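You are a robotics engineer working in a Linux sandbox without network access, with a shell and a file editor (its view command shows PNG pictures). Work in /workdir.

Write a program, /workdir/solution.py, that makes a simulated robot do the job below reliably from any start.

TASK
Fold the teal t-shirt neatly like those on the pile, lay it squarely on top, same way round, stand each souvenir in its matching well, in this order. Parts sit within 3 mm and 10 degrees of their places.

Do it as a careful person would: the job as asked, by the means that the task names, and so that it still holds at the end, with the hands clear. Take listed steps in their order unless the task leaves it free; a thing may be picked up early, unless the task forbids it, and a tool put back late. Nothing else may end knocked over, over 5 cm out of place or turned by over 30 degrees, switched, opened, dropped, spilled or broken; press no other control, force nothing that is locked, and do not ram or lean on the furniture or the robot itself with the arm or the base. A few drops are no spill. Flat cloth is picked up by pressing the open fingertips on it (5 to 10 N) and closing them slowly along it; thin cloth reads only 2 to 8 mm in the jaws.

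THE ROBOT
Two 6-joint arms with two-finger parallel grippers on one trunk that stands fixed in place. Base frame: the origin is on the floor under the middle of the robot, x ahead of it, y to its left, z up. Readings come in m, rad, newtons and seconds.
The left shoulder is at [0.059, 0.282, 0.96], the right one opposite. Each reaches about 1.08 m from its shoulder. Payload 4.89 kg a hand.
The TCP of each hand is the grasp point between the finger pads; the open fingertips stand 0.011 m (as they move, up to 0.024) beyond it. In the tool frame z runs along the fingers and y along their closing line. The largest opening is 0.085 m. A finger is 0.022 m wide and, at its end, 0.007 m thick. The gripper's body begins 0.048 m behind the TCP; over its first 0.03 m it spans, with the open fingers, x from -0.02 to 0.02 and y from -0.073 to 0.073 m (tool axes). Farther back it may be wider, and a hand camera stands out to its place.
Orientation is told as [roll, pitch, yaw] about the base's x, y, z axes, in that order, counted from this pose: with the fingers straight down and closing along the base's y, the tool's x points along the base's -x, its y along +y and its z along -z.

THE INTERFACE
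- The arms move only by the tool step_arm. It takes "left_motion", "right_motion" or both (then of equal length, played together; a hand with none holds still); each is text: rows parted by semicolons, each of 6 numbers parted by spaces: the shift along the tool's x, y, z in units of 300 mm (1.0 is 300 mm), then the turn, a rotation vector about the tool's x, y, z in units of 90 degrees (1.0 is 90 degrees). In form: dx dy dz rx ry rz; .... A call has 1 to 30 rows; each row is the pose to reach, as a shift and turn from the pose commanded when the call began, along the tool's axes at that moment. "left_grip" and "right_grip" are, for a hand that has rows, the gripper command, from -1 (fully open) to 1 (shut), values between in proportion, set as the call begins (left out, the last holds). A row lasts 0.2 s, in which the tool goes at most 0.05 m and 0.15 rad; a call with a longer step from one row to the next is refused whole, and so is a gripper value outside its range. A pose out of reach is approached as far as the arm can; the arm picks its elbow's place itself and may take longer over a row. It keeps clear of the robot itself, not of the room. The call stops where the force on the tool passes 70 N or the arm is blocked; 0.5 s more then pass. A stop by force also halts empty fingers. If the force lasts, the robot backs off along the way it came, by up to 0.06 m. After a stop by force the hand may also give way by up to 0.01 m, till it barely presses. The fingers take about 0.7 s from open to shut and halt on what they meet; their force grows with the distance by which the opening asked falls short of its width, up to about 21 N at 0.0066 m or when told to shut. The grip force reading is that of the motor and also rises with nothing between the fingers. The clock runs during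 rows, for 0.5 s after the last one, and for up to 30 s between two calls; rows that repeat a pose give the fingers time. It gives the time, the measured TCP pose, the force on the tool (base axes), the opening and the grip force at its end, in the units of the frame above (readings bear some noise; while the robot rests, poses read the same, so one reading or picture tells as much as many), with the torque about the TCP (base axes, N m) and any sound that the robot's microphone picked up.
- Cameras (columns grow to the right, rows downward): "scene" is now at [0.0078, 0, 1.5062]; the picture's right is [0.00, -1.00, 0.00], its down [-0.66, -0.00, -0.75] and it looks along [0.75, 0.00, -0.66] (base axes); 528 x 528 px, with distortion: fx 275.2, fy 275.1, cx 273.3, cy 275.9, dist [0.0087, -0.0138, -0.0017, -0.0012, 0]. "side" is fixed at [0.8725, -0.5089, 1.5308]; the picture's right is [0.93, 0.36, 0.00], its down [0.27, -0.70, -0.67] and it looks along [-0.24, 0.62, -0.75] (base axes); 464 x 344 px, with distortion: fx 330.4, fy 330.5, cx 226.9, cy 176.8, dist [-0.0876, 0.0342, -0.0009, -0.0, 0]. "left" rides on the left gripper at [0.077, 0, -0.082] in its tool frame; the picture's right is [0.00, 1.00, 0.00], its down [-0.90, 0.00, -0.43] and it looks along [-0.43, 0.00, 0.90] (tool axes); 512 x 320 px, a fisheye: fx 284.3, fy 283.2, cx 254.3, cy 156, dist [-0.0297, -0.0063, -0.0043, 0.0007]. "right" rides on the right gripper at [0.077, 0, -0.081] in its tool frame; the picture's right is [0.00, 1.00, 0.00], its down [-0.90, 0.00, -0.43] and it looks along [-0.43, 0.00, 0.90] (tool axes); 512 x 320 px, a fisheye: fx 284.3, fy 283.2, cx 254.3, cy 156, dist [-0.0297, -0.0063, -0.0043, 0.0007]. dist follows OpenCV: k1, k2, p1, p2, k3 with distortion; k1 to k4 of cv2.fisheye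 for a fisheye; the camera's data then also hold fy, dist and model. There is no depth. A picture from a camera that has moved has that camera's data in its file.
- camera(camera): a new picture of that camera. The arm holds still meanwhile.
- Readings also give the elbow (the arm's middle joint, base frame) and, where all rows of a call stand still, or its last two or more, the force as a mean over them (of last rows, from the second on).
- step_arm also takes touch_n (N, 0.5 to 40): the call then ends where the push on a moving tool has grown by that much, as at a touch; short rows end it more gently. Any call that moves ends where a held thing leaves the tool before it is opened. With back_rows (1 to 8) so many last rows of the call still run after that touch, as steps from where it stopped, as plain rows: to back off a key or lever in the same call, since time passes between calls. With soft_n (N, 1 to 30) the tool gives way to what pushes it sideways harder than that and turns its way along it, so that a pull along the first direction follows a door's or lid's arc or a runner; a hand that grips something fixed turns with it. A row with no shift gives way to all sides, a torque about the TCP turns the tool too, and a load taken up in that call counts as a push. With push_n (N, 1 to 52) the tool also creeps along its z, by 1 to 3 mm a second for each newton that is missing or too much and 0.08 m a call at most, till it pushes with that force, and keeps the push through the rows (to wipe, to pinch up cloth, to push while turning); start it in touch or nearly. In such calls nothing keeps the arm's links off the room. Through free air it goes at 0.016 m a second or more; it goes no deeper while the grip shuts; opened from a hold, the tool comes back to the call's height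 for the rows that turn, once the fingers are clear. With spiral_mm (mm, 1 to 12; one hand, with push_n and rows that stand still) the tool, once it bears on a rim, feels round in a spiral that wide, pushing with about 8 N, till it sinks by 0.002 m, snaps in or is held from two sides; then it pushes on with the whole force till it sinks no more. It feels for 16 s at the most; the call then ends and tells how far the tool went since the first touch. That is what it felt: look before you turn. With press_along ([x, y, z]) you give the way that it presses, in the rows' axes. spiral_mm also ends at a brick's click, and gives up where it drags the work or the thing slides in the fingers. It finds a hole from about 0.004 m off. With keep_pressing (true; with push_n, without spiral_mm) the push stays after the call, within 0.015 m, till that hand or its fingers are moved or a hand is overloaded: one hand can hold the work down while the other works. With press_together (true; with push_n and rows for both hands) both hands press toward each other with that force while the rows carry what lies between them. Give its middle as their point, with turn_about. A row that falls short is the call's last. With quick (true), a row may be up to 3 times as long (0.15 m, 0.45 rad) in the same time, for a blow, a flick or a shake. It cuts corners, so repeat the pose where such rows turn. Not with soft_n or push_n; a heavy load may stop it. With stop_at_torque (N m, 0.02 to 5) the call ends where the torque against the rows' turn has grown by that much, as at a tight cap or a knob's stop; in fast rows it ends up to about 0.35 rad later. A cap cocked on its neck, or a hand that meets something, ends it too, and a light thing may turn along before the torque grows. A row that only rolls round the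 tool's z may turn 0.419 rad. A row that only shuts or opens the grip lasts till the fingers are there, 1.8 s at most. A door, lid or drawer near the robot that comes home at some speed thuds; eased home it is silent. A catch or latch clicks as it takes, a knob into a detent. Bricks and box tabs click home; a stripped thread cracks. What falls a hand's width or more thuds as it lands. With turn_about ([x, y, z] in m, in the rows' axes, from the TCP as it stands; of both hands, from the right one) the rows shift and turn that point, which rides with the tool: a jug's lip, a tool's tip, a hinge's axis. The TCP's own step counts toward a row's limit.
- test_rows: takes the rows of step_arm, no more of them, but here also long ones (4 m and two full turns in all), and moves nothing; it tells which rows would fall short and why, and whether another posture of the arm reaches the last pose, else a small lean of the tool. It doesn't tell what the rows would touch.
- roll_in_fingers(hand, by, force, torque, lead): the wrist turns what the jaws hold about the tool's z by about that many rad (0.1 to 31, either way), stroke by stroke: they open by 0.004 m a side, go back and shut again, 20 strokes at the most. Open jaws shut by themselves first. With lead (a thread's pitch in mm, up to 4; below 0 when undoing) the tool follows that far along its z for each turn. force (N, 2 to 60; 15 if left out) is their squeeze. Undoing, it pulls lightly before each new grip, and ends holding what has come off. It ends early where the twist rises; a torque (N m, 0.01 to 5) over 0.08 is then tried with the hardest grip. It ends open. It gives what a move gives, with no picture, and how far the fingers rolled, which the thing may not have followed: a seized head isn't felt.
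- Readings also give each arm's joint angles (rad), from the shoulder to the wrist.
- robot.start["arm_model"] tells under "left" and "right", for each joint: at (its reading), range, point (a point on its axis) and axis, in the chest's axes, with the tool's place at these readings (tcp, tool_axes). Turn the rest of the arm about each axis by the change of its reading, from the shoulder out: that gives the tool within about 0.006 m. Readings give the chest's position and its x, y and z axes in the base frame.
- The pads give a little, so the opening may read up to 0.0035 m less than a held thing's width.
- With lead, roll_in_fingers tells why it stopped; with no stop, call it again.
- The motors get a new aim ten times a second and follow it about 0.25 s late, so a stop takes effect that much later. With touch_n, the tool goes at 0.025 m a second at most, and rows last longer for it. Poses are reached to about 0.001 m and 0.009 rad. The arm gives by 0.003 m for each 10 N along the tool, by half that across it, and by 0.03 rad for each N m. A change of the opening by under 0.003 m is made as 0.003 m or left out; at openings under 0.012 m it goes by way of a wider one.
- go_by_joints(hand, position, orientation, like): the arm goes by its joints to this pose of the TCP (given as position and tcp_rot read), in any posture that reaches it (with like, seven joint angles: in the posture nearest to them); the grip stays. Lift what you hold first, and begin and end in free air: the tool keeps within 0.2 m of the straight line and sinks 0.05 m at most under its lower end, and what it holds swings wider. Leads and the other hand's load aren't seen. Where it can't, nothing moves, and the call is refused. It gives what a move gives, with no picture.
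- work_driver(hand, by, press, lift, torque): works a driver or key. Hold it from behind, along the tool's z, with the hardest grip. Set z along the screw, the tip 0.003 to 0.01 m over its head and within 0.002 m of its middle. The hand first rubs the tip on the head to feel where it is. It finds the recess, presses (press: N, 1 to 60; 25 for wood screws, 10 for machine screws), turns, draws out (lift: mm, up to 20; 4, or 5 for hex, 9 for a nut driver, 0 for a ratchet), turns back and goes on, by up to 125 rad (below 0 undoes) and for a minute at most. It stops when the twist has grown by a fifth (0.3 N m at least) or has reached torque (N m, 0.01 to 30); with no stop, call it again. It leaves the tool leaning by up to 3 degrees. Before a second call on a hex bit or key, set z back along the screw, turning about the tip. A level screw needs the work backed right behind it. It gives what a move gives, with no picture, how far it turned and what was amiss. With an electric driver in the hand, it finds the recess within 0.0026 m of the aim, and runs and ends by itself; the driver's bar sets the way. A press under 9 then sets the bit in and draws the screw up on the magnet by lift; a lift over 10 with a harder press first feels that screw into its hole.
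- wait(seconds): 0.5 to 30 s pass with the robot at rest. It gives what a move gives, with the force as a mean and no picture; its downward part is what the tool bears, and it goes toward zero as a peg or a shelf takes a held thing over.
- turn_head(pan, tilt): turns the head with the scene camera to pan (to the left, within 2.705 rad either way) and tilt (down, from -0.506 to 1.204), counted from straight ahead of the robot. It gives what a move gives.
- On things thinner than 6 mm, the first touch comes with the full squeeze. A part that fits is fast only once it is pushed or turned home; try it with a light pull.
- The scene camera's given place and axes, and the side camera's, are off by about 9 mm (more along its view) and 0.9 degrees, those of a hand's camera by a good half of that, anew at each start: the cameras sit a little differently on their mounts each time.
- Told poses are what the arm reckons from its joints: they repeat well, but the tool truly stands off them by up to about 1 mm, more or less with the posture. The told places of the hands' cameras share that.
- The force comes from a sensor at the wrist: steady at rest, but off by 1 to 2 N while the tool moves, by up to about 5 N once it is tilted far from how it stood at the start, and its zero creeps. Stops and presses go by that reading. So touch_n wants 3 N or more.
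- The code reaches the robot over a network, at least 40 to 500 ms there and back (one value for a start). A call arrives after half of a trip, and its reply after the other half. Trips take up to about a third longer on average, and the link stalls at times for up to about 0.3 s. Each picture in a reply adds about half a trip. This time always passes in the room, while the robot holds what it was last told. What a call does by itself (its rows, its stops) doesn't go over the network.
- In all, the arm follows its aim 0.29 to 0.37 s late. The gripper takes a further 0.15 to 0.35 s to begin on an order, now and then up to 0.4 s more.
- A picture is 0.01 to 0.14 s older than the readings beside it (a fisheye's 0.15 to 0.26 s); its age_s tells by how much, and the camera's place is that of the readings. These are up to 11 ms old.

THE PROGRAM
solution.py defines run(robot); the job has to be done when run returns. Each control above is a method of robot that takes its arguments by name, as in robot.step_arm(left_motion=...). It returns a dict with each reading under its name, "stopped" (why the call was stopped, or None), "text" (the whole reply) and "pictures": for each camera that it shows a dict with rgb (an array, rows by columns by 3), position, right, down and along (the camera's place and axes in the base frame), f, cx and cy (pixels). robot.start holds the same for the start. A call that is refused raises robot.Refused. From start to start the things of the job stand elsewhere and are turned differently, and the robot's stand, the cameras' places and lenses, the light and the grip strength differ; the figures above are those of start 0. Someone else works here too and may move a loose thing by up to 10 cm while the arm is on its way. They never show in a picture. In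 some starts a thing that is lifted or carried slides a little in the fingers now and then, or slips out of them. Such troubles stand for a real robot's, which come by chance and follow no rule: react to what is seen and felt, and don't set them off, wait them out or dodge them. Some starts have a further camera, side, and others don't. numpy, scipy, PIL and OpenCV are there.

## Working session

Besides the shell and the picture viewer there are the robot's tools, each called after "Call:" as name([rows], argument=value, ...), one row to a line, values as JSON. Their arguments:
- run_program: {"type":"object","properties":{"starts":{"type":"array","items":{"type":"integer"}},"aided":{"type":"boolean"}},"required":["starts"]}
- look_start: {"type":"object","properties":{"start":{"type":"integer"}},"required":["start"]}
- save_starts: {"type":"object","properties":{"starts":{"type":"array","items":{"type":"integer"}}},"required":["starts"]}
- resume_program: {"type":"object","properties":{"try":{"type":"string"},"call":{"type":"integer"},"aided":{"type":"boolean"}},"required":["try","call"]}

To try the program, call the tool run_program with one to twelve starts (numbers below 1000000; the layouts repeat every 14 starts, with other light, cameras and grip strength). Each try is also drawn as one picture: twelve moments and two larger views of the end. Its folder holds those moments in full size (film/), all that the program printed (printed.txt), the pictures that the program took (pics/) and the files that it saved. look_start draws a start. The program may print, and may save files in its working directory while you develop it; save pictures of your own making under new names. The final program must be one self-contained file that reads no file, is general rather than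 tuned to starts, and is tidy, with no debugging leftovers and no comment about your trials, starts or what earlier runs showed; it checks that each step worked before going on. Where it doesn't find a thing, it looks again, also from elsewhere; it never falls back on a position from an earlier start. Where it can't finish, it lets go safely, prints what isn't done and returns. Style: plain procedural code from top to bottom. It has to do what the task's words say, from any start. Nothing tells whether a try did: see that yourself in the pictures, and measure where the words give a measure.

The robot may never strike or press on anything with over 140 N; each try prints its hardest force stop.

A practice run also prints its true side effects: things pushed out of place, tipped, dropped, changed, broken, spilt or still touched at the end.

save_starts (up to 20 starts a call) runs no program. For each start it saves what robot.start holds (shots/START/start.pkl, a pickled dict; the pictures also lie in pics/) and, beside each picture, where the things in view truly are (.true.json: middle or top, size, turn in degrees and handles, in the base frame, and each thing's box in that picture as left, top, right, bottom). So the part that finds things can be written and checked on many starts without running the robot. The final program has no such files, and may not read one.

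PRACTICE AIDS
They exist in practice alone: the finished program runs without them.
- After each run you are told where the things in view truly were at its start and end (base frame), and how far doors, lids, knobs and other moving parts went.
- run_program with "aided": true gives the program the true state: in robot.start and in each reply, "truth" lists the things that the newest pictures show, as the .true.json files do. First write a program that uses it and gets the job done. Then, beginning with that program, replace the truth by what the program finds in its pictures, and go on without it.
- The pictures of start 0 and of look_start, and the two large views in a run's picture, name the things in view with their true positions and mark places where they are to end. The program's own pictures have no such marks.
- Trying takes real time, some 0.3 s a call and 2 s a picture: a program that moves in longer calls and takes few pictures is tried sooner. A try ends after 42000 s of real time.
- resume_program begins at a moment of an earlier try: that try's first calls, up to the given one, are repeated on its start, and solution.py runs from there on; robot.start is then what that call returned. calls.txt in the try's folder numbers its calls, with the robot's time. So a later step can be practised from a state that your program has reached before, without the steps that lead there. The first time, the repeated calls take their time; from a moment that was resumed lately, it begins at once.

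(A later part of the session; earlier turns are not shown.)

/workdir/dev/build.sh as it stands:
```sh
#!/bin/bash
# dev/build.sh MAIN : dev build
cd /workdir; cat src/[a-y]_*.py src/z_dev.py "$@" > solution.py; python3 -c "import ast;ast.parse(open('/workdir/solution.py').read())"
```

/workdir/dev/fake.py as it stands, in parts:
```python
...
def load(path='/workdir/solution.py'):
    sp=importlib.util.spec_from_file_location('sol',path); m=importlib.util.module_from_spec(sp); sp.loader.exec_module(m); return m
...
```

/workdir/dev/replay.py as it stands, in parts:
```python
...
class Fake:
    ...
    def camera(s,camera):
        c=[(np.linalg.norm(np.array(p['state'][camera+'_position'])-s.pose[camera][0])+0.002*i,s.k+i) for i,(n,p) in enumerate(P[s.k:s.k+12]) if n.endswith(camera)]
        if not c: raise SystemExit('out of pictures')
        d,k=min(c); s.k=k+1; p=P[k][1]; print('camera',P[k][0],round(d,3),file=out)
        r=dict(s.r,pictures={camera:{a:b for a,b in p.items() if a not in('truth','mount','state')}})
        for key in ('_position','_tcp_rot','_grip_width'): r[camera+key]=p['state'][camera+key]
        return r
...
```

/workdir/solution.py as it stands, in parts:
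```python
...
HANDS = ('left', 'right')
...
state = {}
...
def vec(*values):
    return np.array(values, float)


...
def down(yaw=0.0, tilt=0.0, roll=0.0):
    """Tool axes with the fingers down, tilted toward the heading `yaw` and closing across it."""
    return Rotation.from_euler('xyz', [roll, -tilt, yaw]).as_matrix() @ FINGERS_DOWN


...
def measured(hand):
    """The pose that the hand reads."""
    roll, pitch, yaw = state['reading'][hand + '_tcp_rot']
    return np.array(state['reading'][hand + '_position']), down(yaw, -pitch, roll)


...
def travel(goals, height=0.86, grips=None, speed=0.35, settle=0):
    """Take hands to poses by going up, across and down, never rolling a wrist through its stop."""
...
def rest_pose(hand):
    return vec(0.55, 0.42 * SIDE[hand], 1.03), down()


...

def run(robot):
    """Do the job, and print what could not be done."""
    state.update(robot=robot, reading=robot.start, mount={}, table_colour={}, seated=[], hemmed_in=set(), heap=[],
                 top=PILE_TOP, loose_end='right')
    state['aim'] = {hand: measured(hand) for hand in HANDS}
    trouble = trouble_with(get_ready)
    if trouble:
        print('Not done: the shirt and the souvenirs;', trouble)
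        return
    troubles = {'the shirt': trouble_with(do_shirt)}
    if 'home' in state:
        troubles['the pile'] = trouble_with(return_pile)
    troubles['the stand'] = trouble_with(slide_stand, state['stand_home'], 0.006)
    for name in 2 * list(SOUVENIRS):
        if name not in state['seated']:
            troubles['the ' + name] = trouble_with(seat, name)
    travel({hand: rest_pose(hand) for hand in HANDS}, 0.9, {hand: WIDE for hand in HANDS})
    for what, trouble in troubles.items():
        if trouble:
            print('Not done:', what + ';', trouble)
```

```bash
cd /workdir; cat > /tmp/sheet.py <<'E'
import sys, glob, pickle, cv2, numpy as np, os
def sheet(items, out, cols=5):
    tiles=[]
    for n,stage in items:
        for f in sorted(glob.glob(f'runs/039_start{n}/s*_{stage}*.pkl')):
            d=pickle.load(open(f,'rb'))
            if isinstance(d,dict) and 'rgb' in d: rgb=d['rgb']
            elif isinstance(d,dict): rgb=[v for v in d.values() if isinstance(v,dict) and 'rgb' in v][0]['rgb']
            else: rgb=[v for v in d if isinstance(v,dict) and 'rgb' in v][0]['rgb']
            t=cv2.resize(np.ascontiguousarray(rgb[...,::-1]),(384,240),interpolation=cv2.INTER_AREA)
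            cv2.putText(t,f'{n} '+os.path.basename(f)[:-4],(4,16),0,0.5,(255,255,255),2);cv2.putText(t,f'{n} '+os.path.basename(f)[:-4],(4,16),0,0.5,(0,0,0),1)
            tiles.append(t)
    while len(tiles)%cols: tiles.append(np.zeros_like(tiles[0]))
    cv2.imwrite(out,np.vstack([np.hstack(tiles[i:i+cols]) for i in range(0,len(tiles),cols)]))
sheet([(249,'clear')],'/tmp/c249.png')
sheet([(249,'seat')],'/tmp/s249.png')
sheet([(251,'seat')],'/tmp/s251.png')
sheet([(253,'clear')],'/tmp/c253.png')
sheet([(253,'seat')],'/tmp/s253.png')
sheet([(244,'seat')],'/tmp/s244.png')
sheet([(255,'clear'),(247,'clear')],'/tmp/c255.png')
E
python3 /tmp/sheet.py
```

```text
(no output)
```

View /tmp/c249.png

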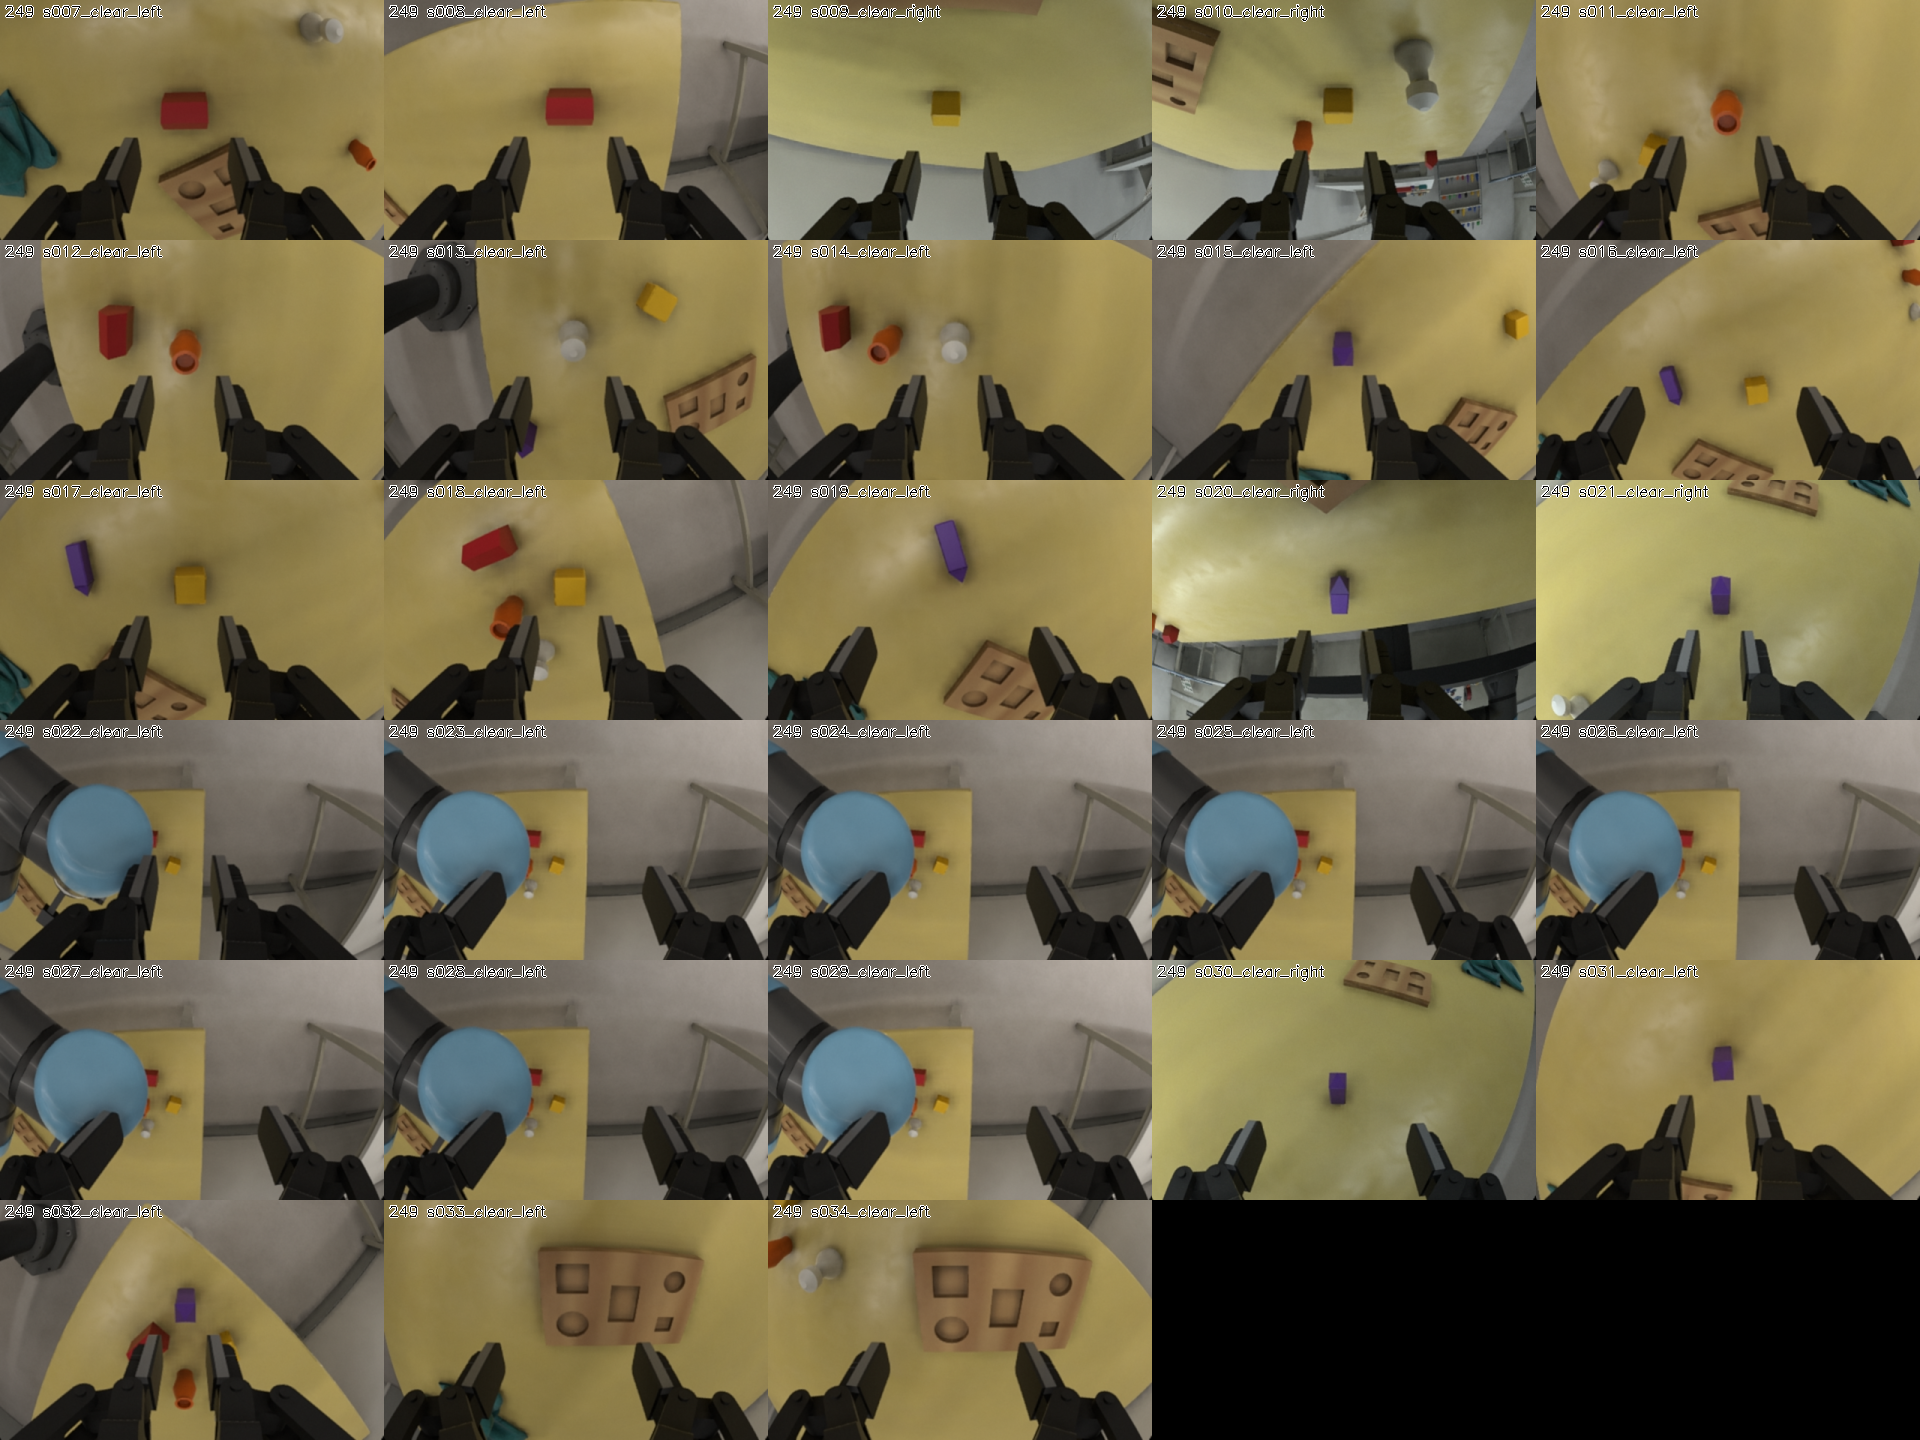

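View /tmp/s251.png

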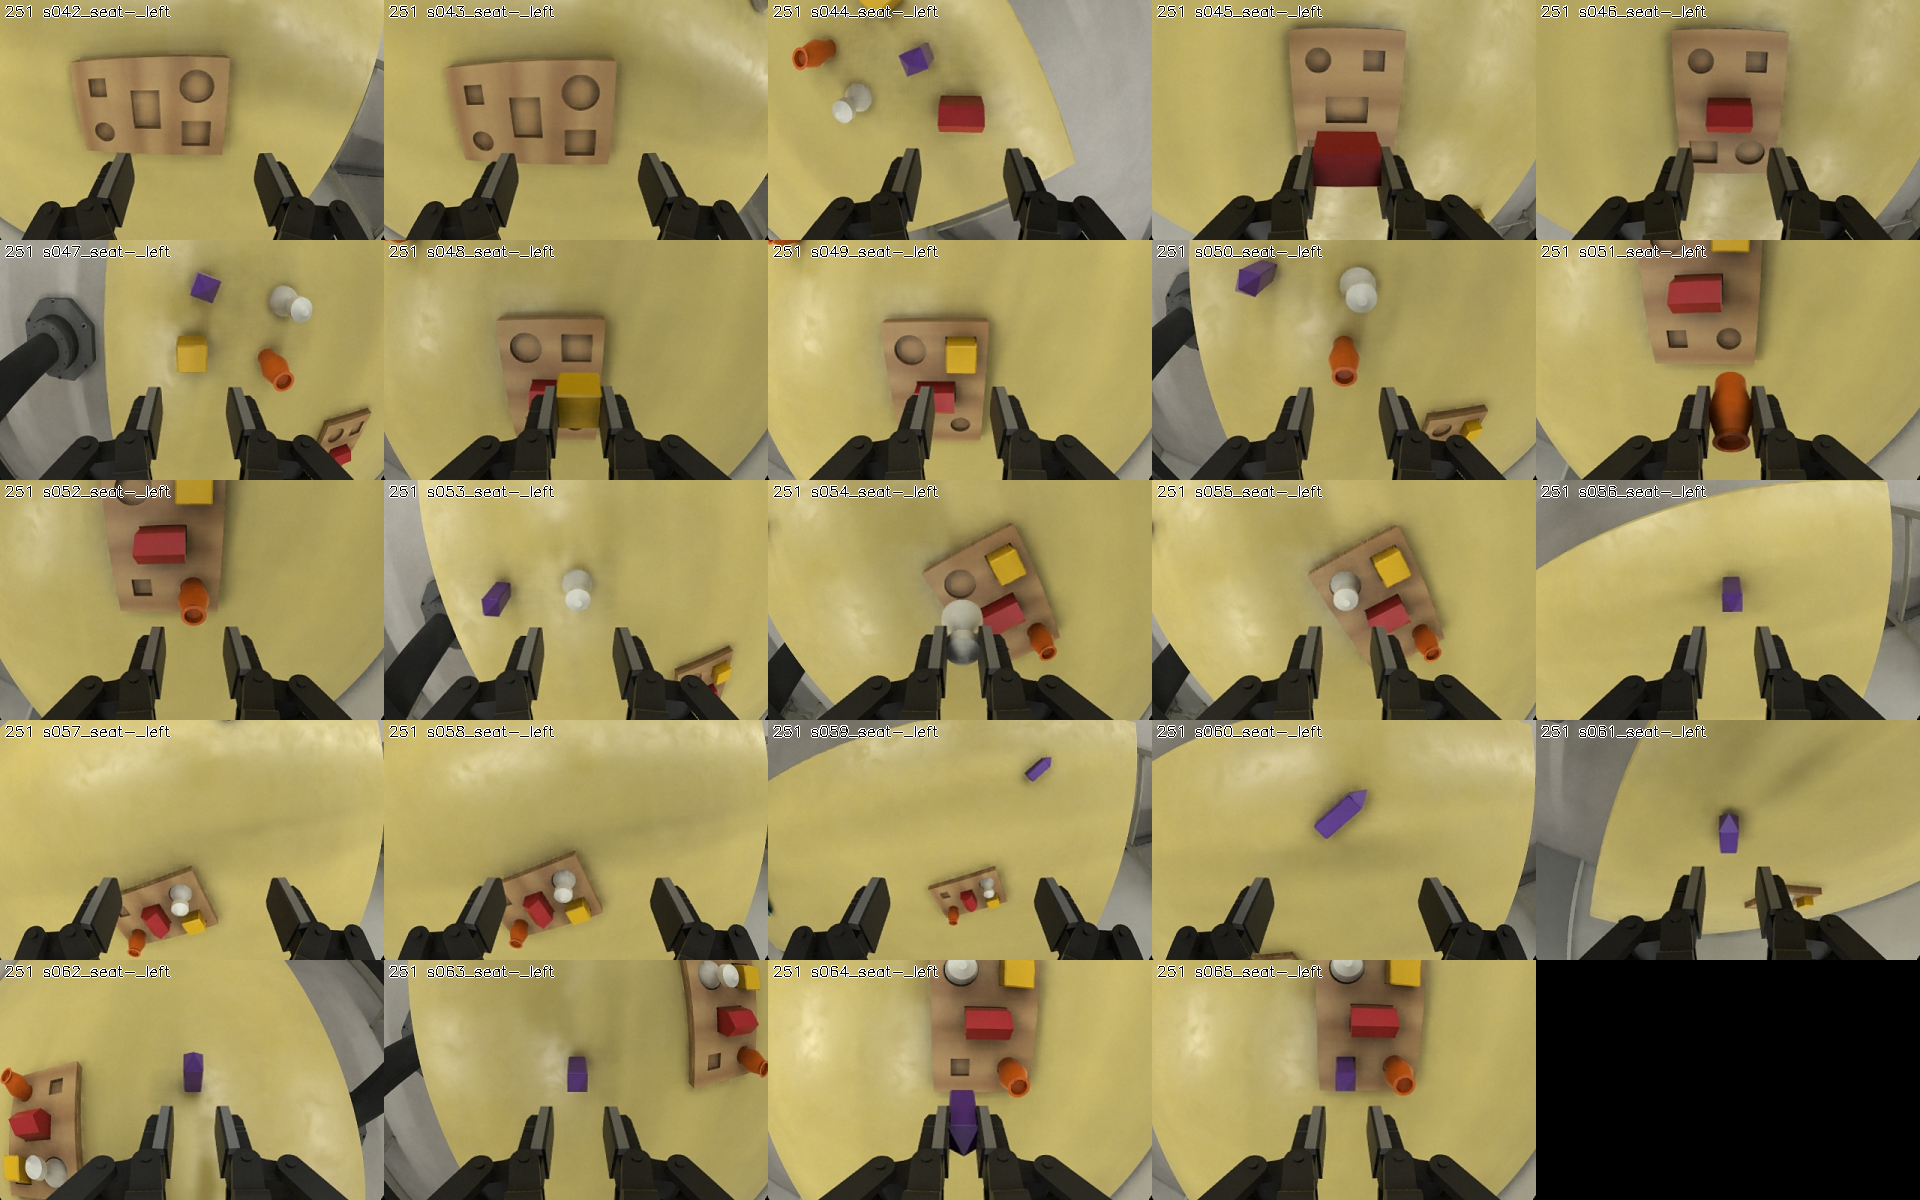

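```bash
cd /workdir; sed -n '90,250p' solution.py; sed -n '660,705p' solution.py; sed -n '770,840p' solution.py; sed -n '1078,1122p' solution.py
```

```text
    """The tool pose that puts the fingertips at a point."""
    return np.asarray(point, float) - axes[:, 2] * tip_depth(gap), axes


# ---------------------------------------------------------------- reach

def arm_base(hand):
    return vec(0.06, 0.42 * SIDE[hand], 0.96)


def outward(hand, p):
    """The bearing of a place from the arm's base."""
    return bearing(np.asarray(p) - arm_base(hand))


def posture(hand, p, axes):
    """Stretch of the two long links, the three wrist angles and the height of the forearm's end, with the elbow up."""
    s, z = -SIDE[hand], axes[:, 2]
    wrist = np.asarray(p) - 0.242 * z - arm_base(hand)
    plane = bearing(wrist) - np.arcsin(np.clip(s * 0.134 / np.hypot(wrist[0], wrist[1]), -1, 1))
    u, v = heading(plane), heading(plane + np.pi / 2)
    link = unit(np.cross(z, v))
    x, y = (wrist - 0.1 * link) @ u, wrist[2] - 0.1 * link[2]
    stretch = np.hypot(x, y)
    elbow = np.arccos(np.clip((stretch ** 2 - 0.425 ** 2 - 0.392 ** 2) / (2 * 0.425 * 0.392), -1, 1))
    shoulder = np.arctan2(x, y) - np.arctan2(0.392 * np.sin(elbow), 0.425 + 0.392 * np.cos(elbow))
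    pitch = shoulder + elbow + np.arctan2(link[2], link @ u)
    roll = s * np.arctan2(np.cross(link, -axes[:, 0]) @ z, link @ -axes[:, 0])
    return stretch, pitch, np.arccos(np.clip(s * z @ v, -1, 1)), roll, y + arm_base(hand)[2]


def reachable(hand, p, axes, limit=0.806):
    """Whether the arm reaches a pose with its forearm clear of the table."""
    stretch, pitch, bend, roll, forearm = posture(hand, p, axes)
    joints_allow = -1.05 < pitch < 4.65 and 0.3 < bend < 2.84 and abs(roll) < 2.95
    return 0.2 < stretch < limit and joints_allow and forearm > TABLE + 0.11


def raised(hand, pose, z):
    """The pose lifted toward the height z as far as the arm reaches."""
    for height in np.arange(z, pose[0][2], -0.01):
        if posture(hand, level(pose[0], height), pose[1])[0] < 0.809:
            return level(pose[0], height), pose[1]
    return pose


def least_tilt(hand, tip, yaw, rise=0.04):
    """The least tilt toward the heading `yaw` with which the fingertips reach a place, or None."""
    for tilt in np.arange(0, 0.8, 0.04):
        if reachable(hand, *tips_at(tip + UP * rise, down(yaw, tilt))):
            return tilt
    return None


# ---------------------------------------------------------------- motion

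def call(control, **arguments):
    """Use one of the robot's controls and keep the readings."""
    reply = getattr(state['robot'], control)(**arguments)
    if 'left_position' in reply:
        state['reading'] = reply
    return reply


def measured(hand):
    """The pose that the hand reads."""
    roll, pitch, yaw = state['reading'][hand + '_tcp_rot']
    return np.array(state['reading'][hand + '_position']), down(yaw, -pitch, roll)


def opening(hand):
    return state['reading'][hand + '_grip_width']


def force(hand):
    return np.array(state['reading'][hand + '_force'])


def aim(hand):
    """The pose that the hand was last sent to."""
    return state['aim'][hand]


def play(paths, grips=None, **options):
    """One call of step_arm through the given poses. Tells whether it ran to its end."""
    for hand, path in paths.items():
        origin, axes = aim(hand)
        rows = [np.r_[axes.T @ (p - origin) / 0.3, Rotation.from_matrix(axes.T @ r).as_rotvec() / (np.pi / 2)]
                for p, r in path]
        options[hand + '_motion'] = ';'.join(' '.join('%.5f' % value for value in row) for row in rows)
        if grips and hand in grips:
            options[hand + '_grip'] = float(np.clip(1 - 2 * grips[hand] / WIDE, -1, 1))
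    reply = call('step_arm', **options)
    done = not reply['stopped'] and 'out of reach' not in reply['text']
    for hand, path in paths.items():
        kept = done and 'push_n' not in options and np.linalg.norm(measured(hand)[0] - path[-1][0]) < 0.02
        state['aim'][hand] = path[-1] if kept else measured(hand)
    return done


def move(ways, speed=0.2, turn=0.7, grips=None, settle=0, **options):
    """Move hands together through poses (hand -> pose or list of poses), in m/s and rad/s."""
    ways = {hand: way if isinstance(way, list) else [way] for hand, way in ways.items()}
    paths = {hand: [aim(hand)] for hand in ways}
    for goals in zip(*ways.values()):
        legs = [(paths[hand][-1], goal) for hand, goal in zip(ways, goals)]
        seconds = max(max(np.linalg.norm(b[0] - a[0]) / speed, angle_between(a[1], b[1]) / turn) for a, b in legs)
        rows = int(np.ceil(seconds / 0.2 - 1e-4))
        for hand, (a, b) in zip(ways, legs):
            paths[hand] += [blend(a, b, (k + 1) / rows) for k in range(rows)]
    paths = {hand: (path[1:] or path) + path[-1:] * settle for hand, path in paths.items()}
    if speed > 0.24 or turn > 0.74:
        options['quick'] = True
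    for first in range(0, len(next(iter(paths.values()))), 30):
        if not play({hand: path[first:first + 30] for hand, path in paths.items()}, grips, **options):
            return False
        grips = None
    return True


def grip(grips, rows=3):
    """Set the openings (hand -> m) while the arms hold still."""
    return play({hand: [aim(hand)] * rows for hand in grips}, grips)


def travel(goals, height=0.86, grips=None, speed=0.35, settle=0):
    """Take hands to poses by going up, across and down, never rolling a wrist through its stop."""
    ways = {}
    for hand, goal in goals.items():
        start, end = raised(hand, aim(hand), height), raised(hand, goal, height)
        middle = blend(start, end, 0.5)
        rolls = [posture(hand, *blend(start, end, s))[3] for s in np.linspace(0, 1, 12)]
        if np.abs(np.diff(rolls)).max() > 2.0:
            middle = middle[0], middle[1] @ spin(UP * np.pi)
        ways[hand] = [start, within_reach(hand, middle), end, goal]
    done = move(ways, speed, 1.3, grips, settle)
    if settle:
        # At rest in free air the reading is the commanded pose; this drops what presses and stops have left over.
        state['aim'].update({hand: measured(hand) for hand in goals})
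    return done


def within_reach(hand, pose):
    """The pose drawn back toward the arm's base until the arm reaches it."""
    p, axes = pose
    while posture(hand, p, axes)[0] > 0.81 and dist(p, arm_base(hand)) > 0.5:
        p = p - heading(outward(hand, p)) * 0.01
    return p, axes


def rest_pose(hand):
    return vec(0.55, 0.42 * SIDE[hand], 1.03), down()


# ---------------------------------------------------------------- cameras

def photo(hand):
    """A new picture from a hand's camera."""
    picture = dict(call('camera', camera=hand)['pictures'][hand])
    return prepared(hand, picture, measured(hand))

              (0.8, 0.5)]


def make_way(hand):
    """Send the other hand to its rest."""
    other = OTHER[hand]
    if np.linalg.norm(aim(other)[0] - rest_pose(other)[0]) > 0.05:
        travel({other: rest_pose(other)}, 0.9)


def view_from(x, y):
    """A picture of the table from a hand above this place."""
    hand = 'left' if y > -0.1 else 'right'
    make_way(hand)
    spot = vec(x, y, 1.0)
    yaw = 0.5 * outward(hand, spot)
    travel({hand: (spot, down(yaw, max(least_tilt(hand, spot, yaw) or 0, 0.05)))}, 0.9, {hand: WIDE}, settle=2)
    return photo(hand)


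def looking_at(hand, point, height, yaw=None, aside=0.3):
    """The steepest pose from which a hand's camera, so high over a point, sees it clear of the fingers."""
    yaw = outward(hand, point) if yaw is None else yaw
    for lean in np.arange(0.2, 1.2, 0.05):
        axes = down(yaw, lean - aside)
        pose = point + (UP - heading(yaw) * np.tan(lean)) * height - axes @ vec(0.077, 0, -0.082), axes
        if reachable(hand, *pose):
            break
    return pose


def survey(names):
    """Look from one place after another till the named souvenirs, or the stand, have been seen."""
    missing = list(names)
    for x, y in VIEWPOINTS:
        picture = view_from(x, y)
        for name in list(missing):
            found = find_stand(picture) if name == 'stand' else find_souvenir(picture, name)
            if found is not None:
                state[name] = found
                missing.remove(name)
        if not missing:
            return
    raise Setback('cannot find the ' + ' and the '.join(missing))


    return pose[0] - pose[1][:, 2] * length, pose[1]


def serves(hand, pose, rise):
    """Whether a hand reaches a pose and so far above it, clear of the table and of the other arm at rest."""
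    p, axes = pose
    return (SIDE[hand] * p[1] > -0.2 and axes[2, 2] < -0.55
            and reachable(hand, p, axes) and reachable(hand, p + UP * rise, axes))


def plan_carry(name, spots):
    """The roomiest and most upright way to take a souvenir to one of the spots (best first), or None."""
    boxes, here, best = obstacles(name), frame_of(name, state[name]), None
    for pick, width in grasps(name):
        tilt = np.arccos(np.clip(-pick[1][2, 2], -1, 1))
        if best and best['score'] > 1.2 - tilt:
            break
        able = [hand for hand in HANDS if serves(hand, pick, 0.03)]
        gap = max(width, 0.028 * (name == 'pawn')) + 0.014
        clear = room(pick[0] + hand_hull(gap) @ pick[1].T, boxes) if able else -1
        for rank, spot in enumerate(spots if clear > -0.012 else []):
            put = carried(pick, here, frame_of(name, spot))
            for hand in able:
                if serves(hand, put, 0.06):
                    least = min(clear, room(put[0] + hand_hull(width + 0.008) @ put[1].T, boxes), 0.006)
                    rolls = abs(posture(hand, *pick)[3]) + abs(posture(hand, *put)[3])
                    score = 240 * least - tilt - 0.05 * rolls - 0.02 * rank
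                    if least > (0.0005 if 'well' in spot else -0.012) and (not best or score > best['score']):
                        best = dict(score=score, hand=hand, pick=pick, put=put, width=width, gap=gap, spot=spot)
            if best and best['spot'] is spot and best['pick'] is pick:
                break
    return best


def free_spots(name, xs, ys, nearest, rest=UPRIGHT, yaws=None):
    """Places on the table with room for a souvenir and the fingers, nearest to a point first."""
    boxes = obstacles(name)
    places = [vec(x, y, TABLE + 0.05) for x in xs for y in ys]
    boxes[:, 5] = 2.0
    places = sorted((p for p in places if room(p[None], boxes) > 0.042), key=lambda p: dist(p, nearest))[:10]
    return [dict(where=vec(p[0], p[1], yaw), rest=rest, floor=TABLE) for p in places
            for yaw in ([state[name]['where'][2]] if yaws is None else yaws)]


def middle_ground():
    """The xs and ys of places on the table that both hands reach well."""
    return np.arange(state['near'] + 0.065, 0.86, 0.025), np.arange(-0.08, 0.36, 0.025)


def plan_step(name, spots):
    """A carry to the spots, or else one that stands the souvenir up or brings it where both hands reach."""
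    now = state[name]
    # Far away it takes the better placed hand, and is seen too flatly for a grasp that is true enough for its well.
    direct = now['rest'] is UPRIGHT and now['floor'] == TABLE and now['where'][0] < 0.96
    plan = plan_carry(name, spots) if direct else None
    middle, turns = middle_ground(), np.arange(8) * np.pi / 4
    if now['rest'] is not UPRIGHT:
        # One that stands on its head is turned over in two steps, by way of its side.
        rest = UPRIGHT if now['rest'][2, 2] > -0.9 else spin(SOUVENIRS[name]['falls'][0])
        plan = plan_carry(name, free_spots(name, *middle, (0.75, 0.15), rest, turns))
    if plan is None:
        # A toppled one is laid with its foot away from the robot, so that tilted fingers can stand it up.
        foot = bearing(-now['rest'][:, 2]) if now['rest'] is not UPRIGHT else None
        yaws = now['where'][2] + vec(0.7, -0.7, 0) if foot is None else -foot + vec(0, -0.5, 0.5, -1.2, 1.2)
        plan = plan_carry(name, free_spots(name, *middle, (0.75, 0.05), now['rest'], yaws))
    if plan is None:
        raise Setback('cannot reach the ' + name)
    return plan


def holding(hand, width):


def lane_distance(p, a, b):
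    """Distance of a point from the stretch between two others."""
    way = np.subtract(b[:2], a[:2])
    share = np.clip(np.subtract(p[:2], a[:2]) @ way / max(way @ way, 1e-9), 0, 1)
    return dist(p, a[:2] + way * share)


def clear_lane(goal, border):
    """Park on the left every souvenir that is right of the border or in the stand's way to the goal."""
    def in_the_way(p, margin):
        return p[1] < border + margin or lane_distance(p, state['stand'], goal) < 0.11 + margin

    def freedom(name):
        return room(level(state[name]['where'], TABLE + 0.02)[None], obstacles(name) + [0, 0, 0, 0, 0, 1])

    def drawback(p, roll):
        edge = min(p[0] - state['near'], state['left'] - p[1])
        return dist(p, (state['near'] + roll, border + 0.05)) + 2 * max(roll - edge, 0)

    tries = dict.fromkeys(SOUVENIRS, 0)
    for _ in range(40):
        names = [name for name in SOUVENIRS
                 if in_the_way(state[name]['where'], 0) or state[name]['rest'] is not UPRIGHT]
        if not names:
            return
        name = max(names, key=lambda name: freedom(name) - 0.03 * tries[name])
        tries[name] += 1
        xs, ys = np.arange(state['near'] + 0.04, 1.0, 0.015), np.arange(border + 0.04, state['left'] - 0.04, 0.015)
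        spots = [spot for x in xs for spot in free_spots(name, [x], ys, (x, border))
                 if not in_the_way(spot['where'], 0.01)]
        # It stays as far from the table's edges as it would tumble or roll if it fell over.
        roll = 0.15 if len(SOUVENIRS[name]['widths']) == 1 else 0.085
        carry(name, sorted(spots, key=lambda spot: drawback(spot['where'], roll))[:12])
    raise Setback('cannot clear the table')


# ---------------------------------------------------------------- the pile

# A folded shirt from its fold to its collar and across. The pile's yaw is the way that the collars point.
FOLDED, PILE_TOP = (0.244, 0.215), TABLE + 0.041
FOLDED_OUTLINE = ((0.108, 0), (0.108, 0.087), (0.083, 0.102), (0, 0.103), (-0.102, 0.092), (-0.112, 0))
```

```bash
cd /workdir; sed -n '60,150p' runs/039_start249/calls.txt | tr '\n' ';'; echo; python3 - <<'E'
import glob,json
for f in sorted(glob.glob('runs/039_start249/pics/*.json')):
    if 'true' in f: continue
    k=int(f.split('/')[-1][:3])
    if 18<=k<=40:
        d=json.load(open(f)); print(f.split('/')[-1], d['position'], d['along'])
E
```

```text
60 91.6 s step_arm;61 93.9 s step_arm;62 95.7 s step_arm;63 97.5 s step_arm;64 99.2 s step_arm;65 99.3 s camera;66 101.6 s step_arm;67 101.7 s camera;68 102.9 s step_arm;69 105.3 s step_arm;70 107.0 s step_arm;71 110.2 s step_arm;72 111.5 s step_arm;73 113.1 s step_arm;74 114.7 s step_arm;75 116.2 s step_arm;76 116.3 s camera;77 119.5 s step_arm;78 119.7 s camera;79 123.2 s step_arm;80 127.0 s step_arm;81 127.1 s camera;82 128.3 s step_arm;83 130.6 s step_arm;84 132.4 s step_arm;85 135.3 s step_arm;86 136.2 s step_arm;87 137.9 s step_arm;88 139.5 s step_arm;89 141.0 s step_arm;90 141.1 s camera;91 142.2 s step_arm;92 144.6 s step_arm;93 144.7 s camera;94 145.7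 s step_arm;95 147.3 s step_arm;96 147.4 s camera;97 148.4 s step_arm;98 148.6 s camera;99 149.6 s step_arm;100 150.5 s step_arm;101 150.6 s camera;102 151.7 s step_arm;103 152.6 s step_arm;104 152.7 s camera;105 153.7 s step_arm;106 154.7 s step_arm;107 154.8 s camera;108 155.8 s step_arm;109 156.7 s step_arm;110 156.9 s camera;111 157.9 s step_arm;112 158.8 s step_arm;113 158.9 s camera;114 160.7 s step_arm;115 160.8 s camera;116 161.9 s step_arm;117 163.5 s step_arm;118 164.4 s step_arm;119 165.4 s step_arm;120 166.5 s step_arm;121 168.1 s step_arm;122 171.9 s step_arm;123 174.6 s step_arm;124 174.8 s camera;125 175.9 s step_arm;126 178.3 s step_arm;127 180.0 s step_arm;128 183.2 s step_arm;129 184.5 s step_arm;130 186.2 s step_arm;131 187.5 s step_arm;132 189.0 s step_arm;133 189.2 s camera;134 192.4 s step_arm;135 192.5 s camera;136 193.9 s step_arm;137 195.3 s step_arm;138 197.8 s step_arm;139 201.6 s step_arm;140 203.1 s step_arm;141 204.7 s step_arm;142 204.8 s camera;143 208.7 s step_arm;144 208.8 s camera;145 209.0 s camera;146 212.3 s step_arm;147 214.4 s step_arm;148 214.6 s camera;149 216.2 s step_arm;150 222.3 s step_arm;
027_left.json [0.5779, 0.3512, 0.9211] [0.4283, -0.0426, -0.9026]
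031_right.json [0.8666, -0.0667, 0.8391] [0.8178, 0.4172, -0.3967]
```

View /workdir/runs/039_start249/film/05_135s.png

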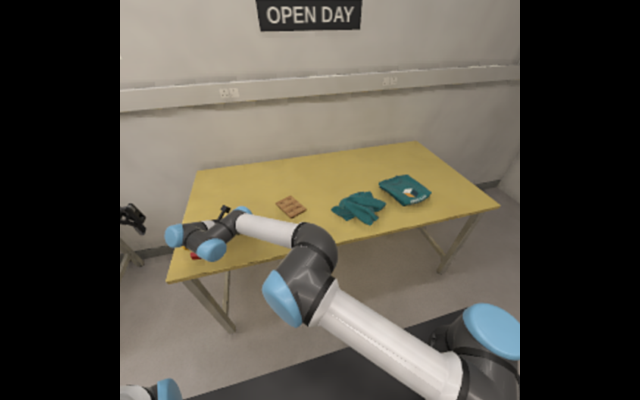

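View /tmp/s249.png

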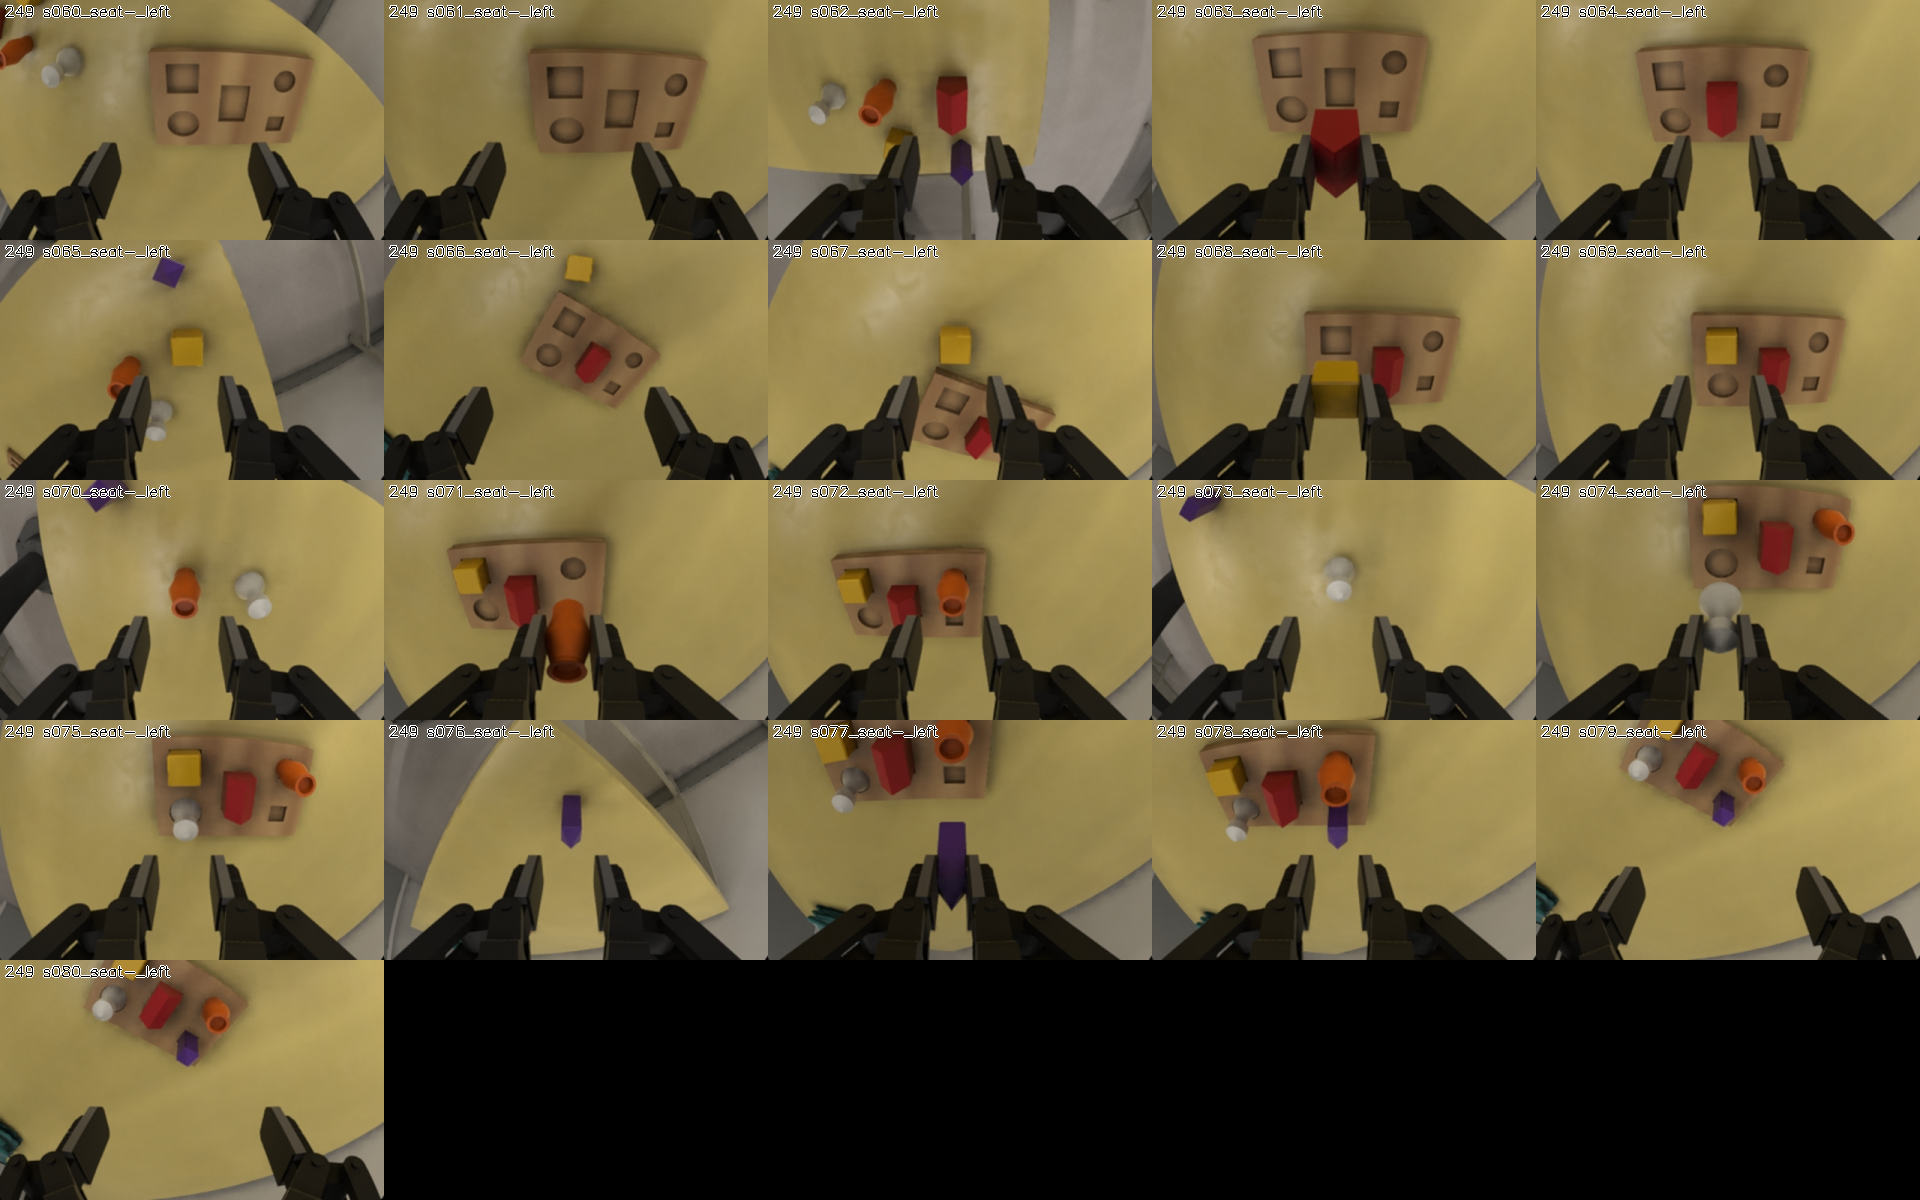

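View /tmp/c253.png

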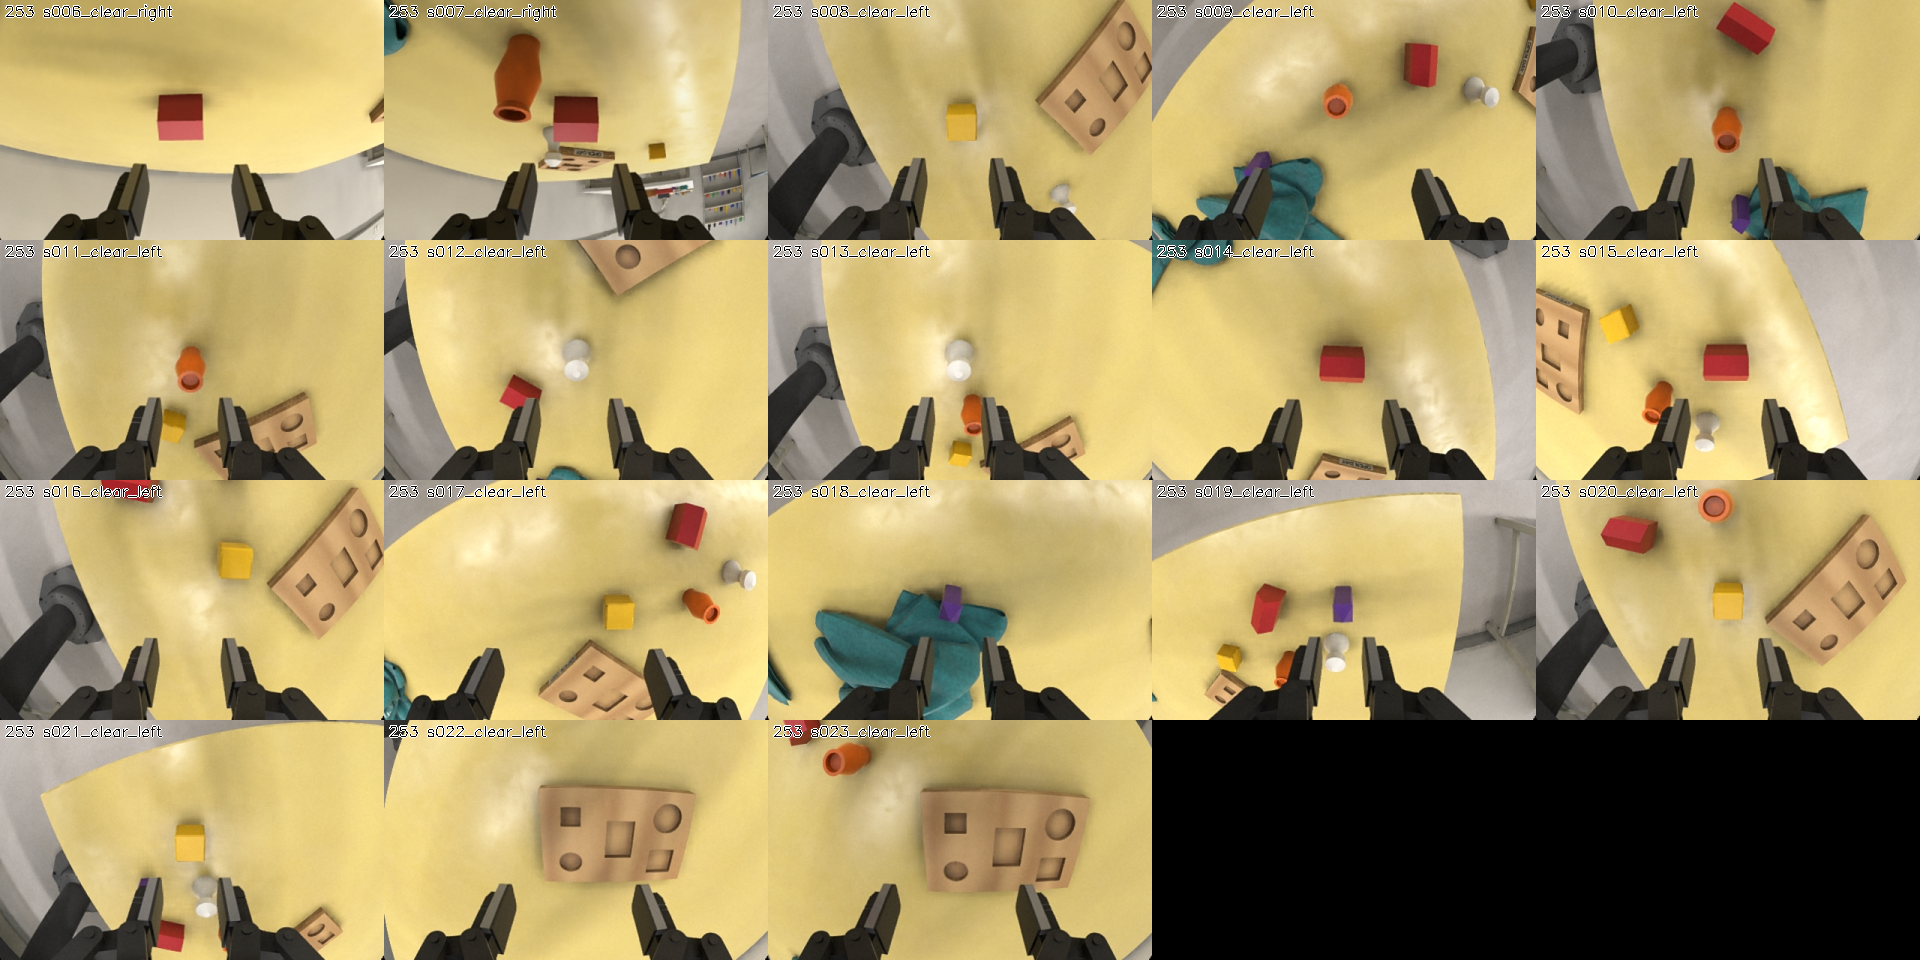

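```bash
cd /workdir; ls; ls src; grep -rn -i 'deadline\|until' *.md *.txt 2>/dev/null | head; cat build.sh 2>/dev/null | head -30
python3 - <<'E'
src=open('/workdir/old/final039.py').read()
src=src[:src.index('def run(robot):')]
src+='''def run(robot):
    state.update(robot=robot, reading=robot.start)
    state['aim'] = {hand: measured(hand) for hand in HANDS}
    def show(tag):
        r = state['reading']
        print(tag, 'stopped:', r.get('stopped'))
        print('  text:', r.get('text', '')[:700])
        for h in HANDS:
            print('  ', h, np.round(r[h + '_position'], 3), np.round(r[h + '_tcp_rot'], 2), 'elbow', np.round(r[h + '_elbow'], 3), np.round(r[h + '_joint angles'], 2), np.round(r[h + '_force'], 1))
    show('start')
    for k in range(2):
        print(travel({'right': rest_pose('right')}, 0.9))
        show('rest %d' % k)
    robot.camera(camera='scene')
    print(travel({'left': (vec(0.45, 0.62, 1.15), down())}, 0.9))
    show('left aside')
    print(travel({'right': rest_pose('right')}, 0.9))
    show('rest again')
'''
open('/workdir/solution.py','w').write(src)
E
```

```text
dev
old
pics
runs
shots
solution.py
src
start0
v
a_base.py
b_vision.py
c_things.py
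d_carry.py
e_pile.py
f_cloth.py
g_fold.py
h_job.py
z_dev.py
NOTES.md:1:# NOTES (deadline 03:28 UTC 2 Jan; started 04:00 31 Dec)
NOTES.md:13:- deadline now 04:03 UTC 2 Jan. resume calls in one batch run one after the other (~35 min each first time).
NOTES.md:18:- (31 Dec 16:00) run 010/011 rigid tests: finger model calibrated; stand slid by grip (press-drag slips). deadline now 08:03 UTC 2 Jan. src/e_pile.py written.
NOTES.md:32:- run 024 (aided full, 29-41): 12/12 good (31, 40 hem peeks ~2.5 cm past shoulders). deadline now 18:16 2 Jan
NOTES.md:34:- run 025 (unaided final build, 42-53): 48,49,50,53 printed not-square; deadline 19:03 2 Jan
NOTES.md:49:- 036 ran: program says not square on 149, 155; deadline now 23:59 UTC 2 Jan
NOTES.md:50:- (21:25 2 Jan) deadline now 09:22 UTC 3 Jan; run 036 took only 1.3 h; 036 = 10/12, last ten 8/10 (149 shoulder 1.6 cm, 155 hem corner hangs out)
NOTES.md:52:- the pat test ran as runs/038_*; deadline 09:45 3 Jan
```

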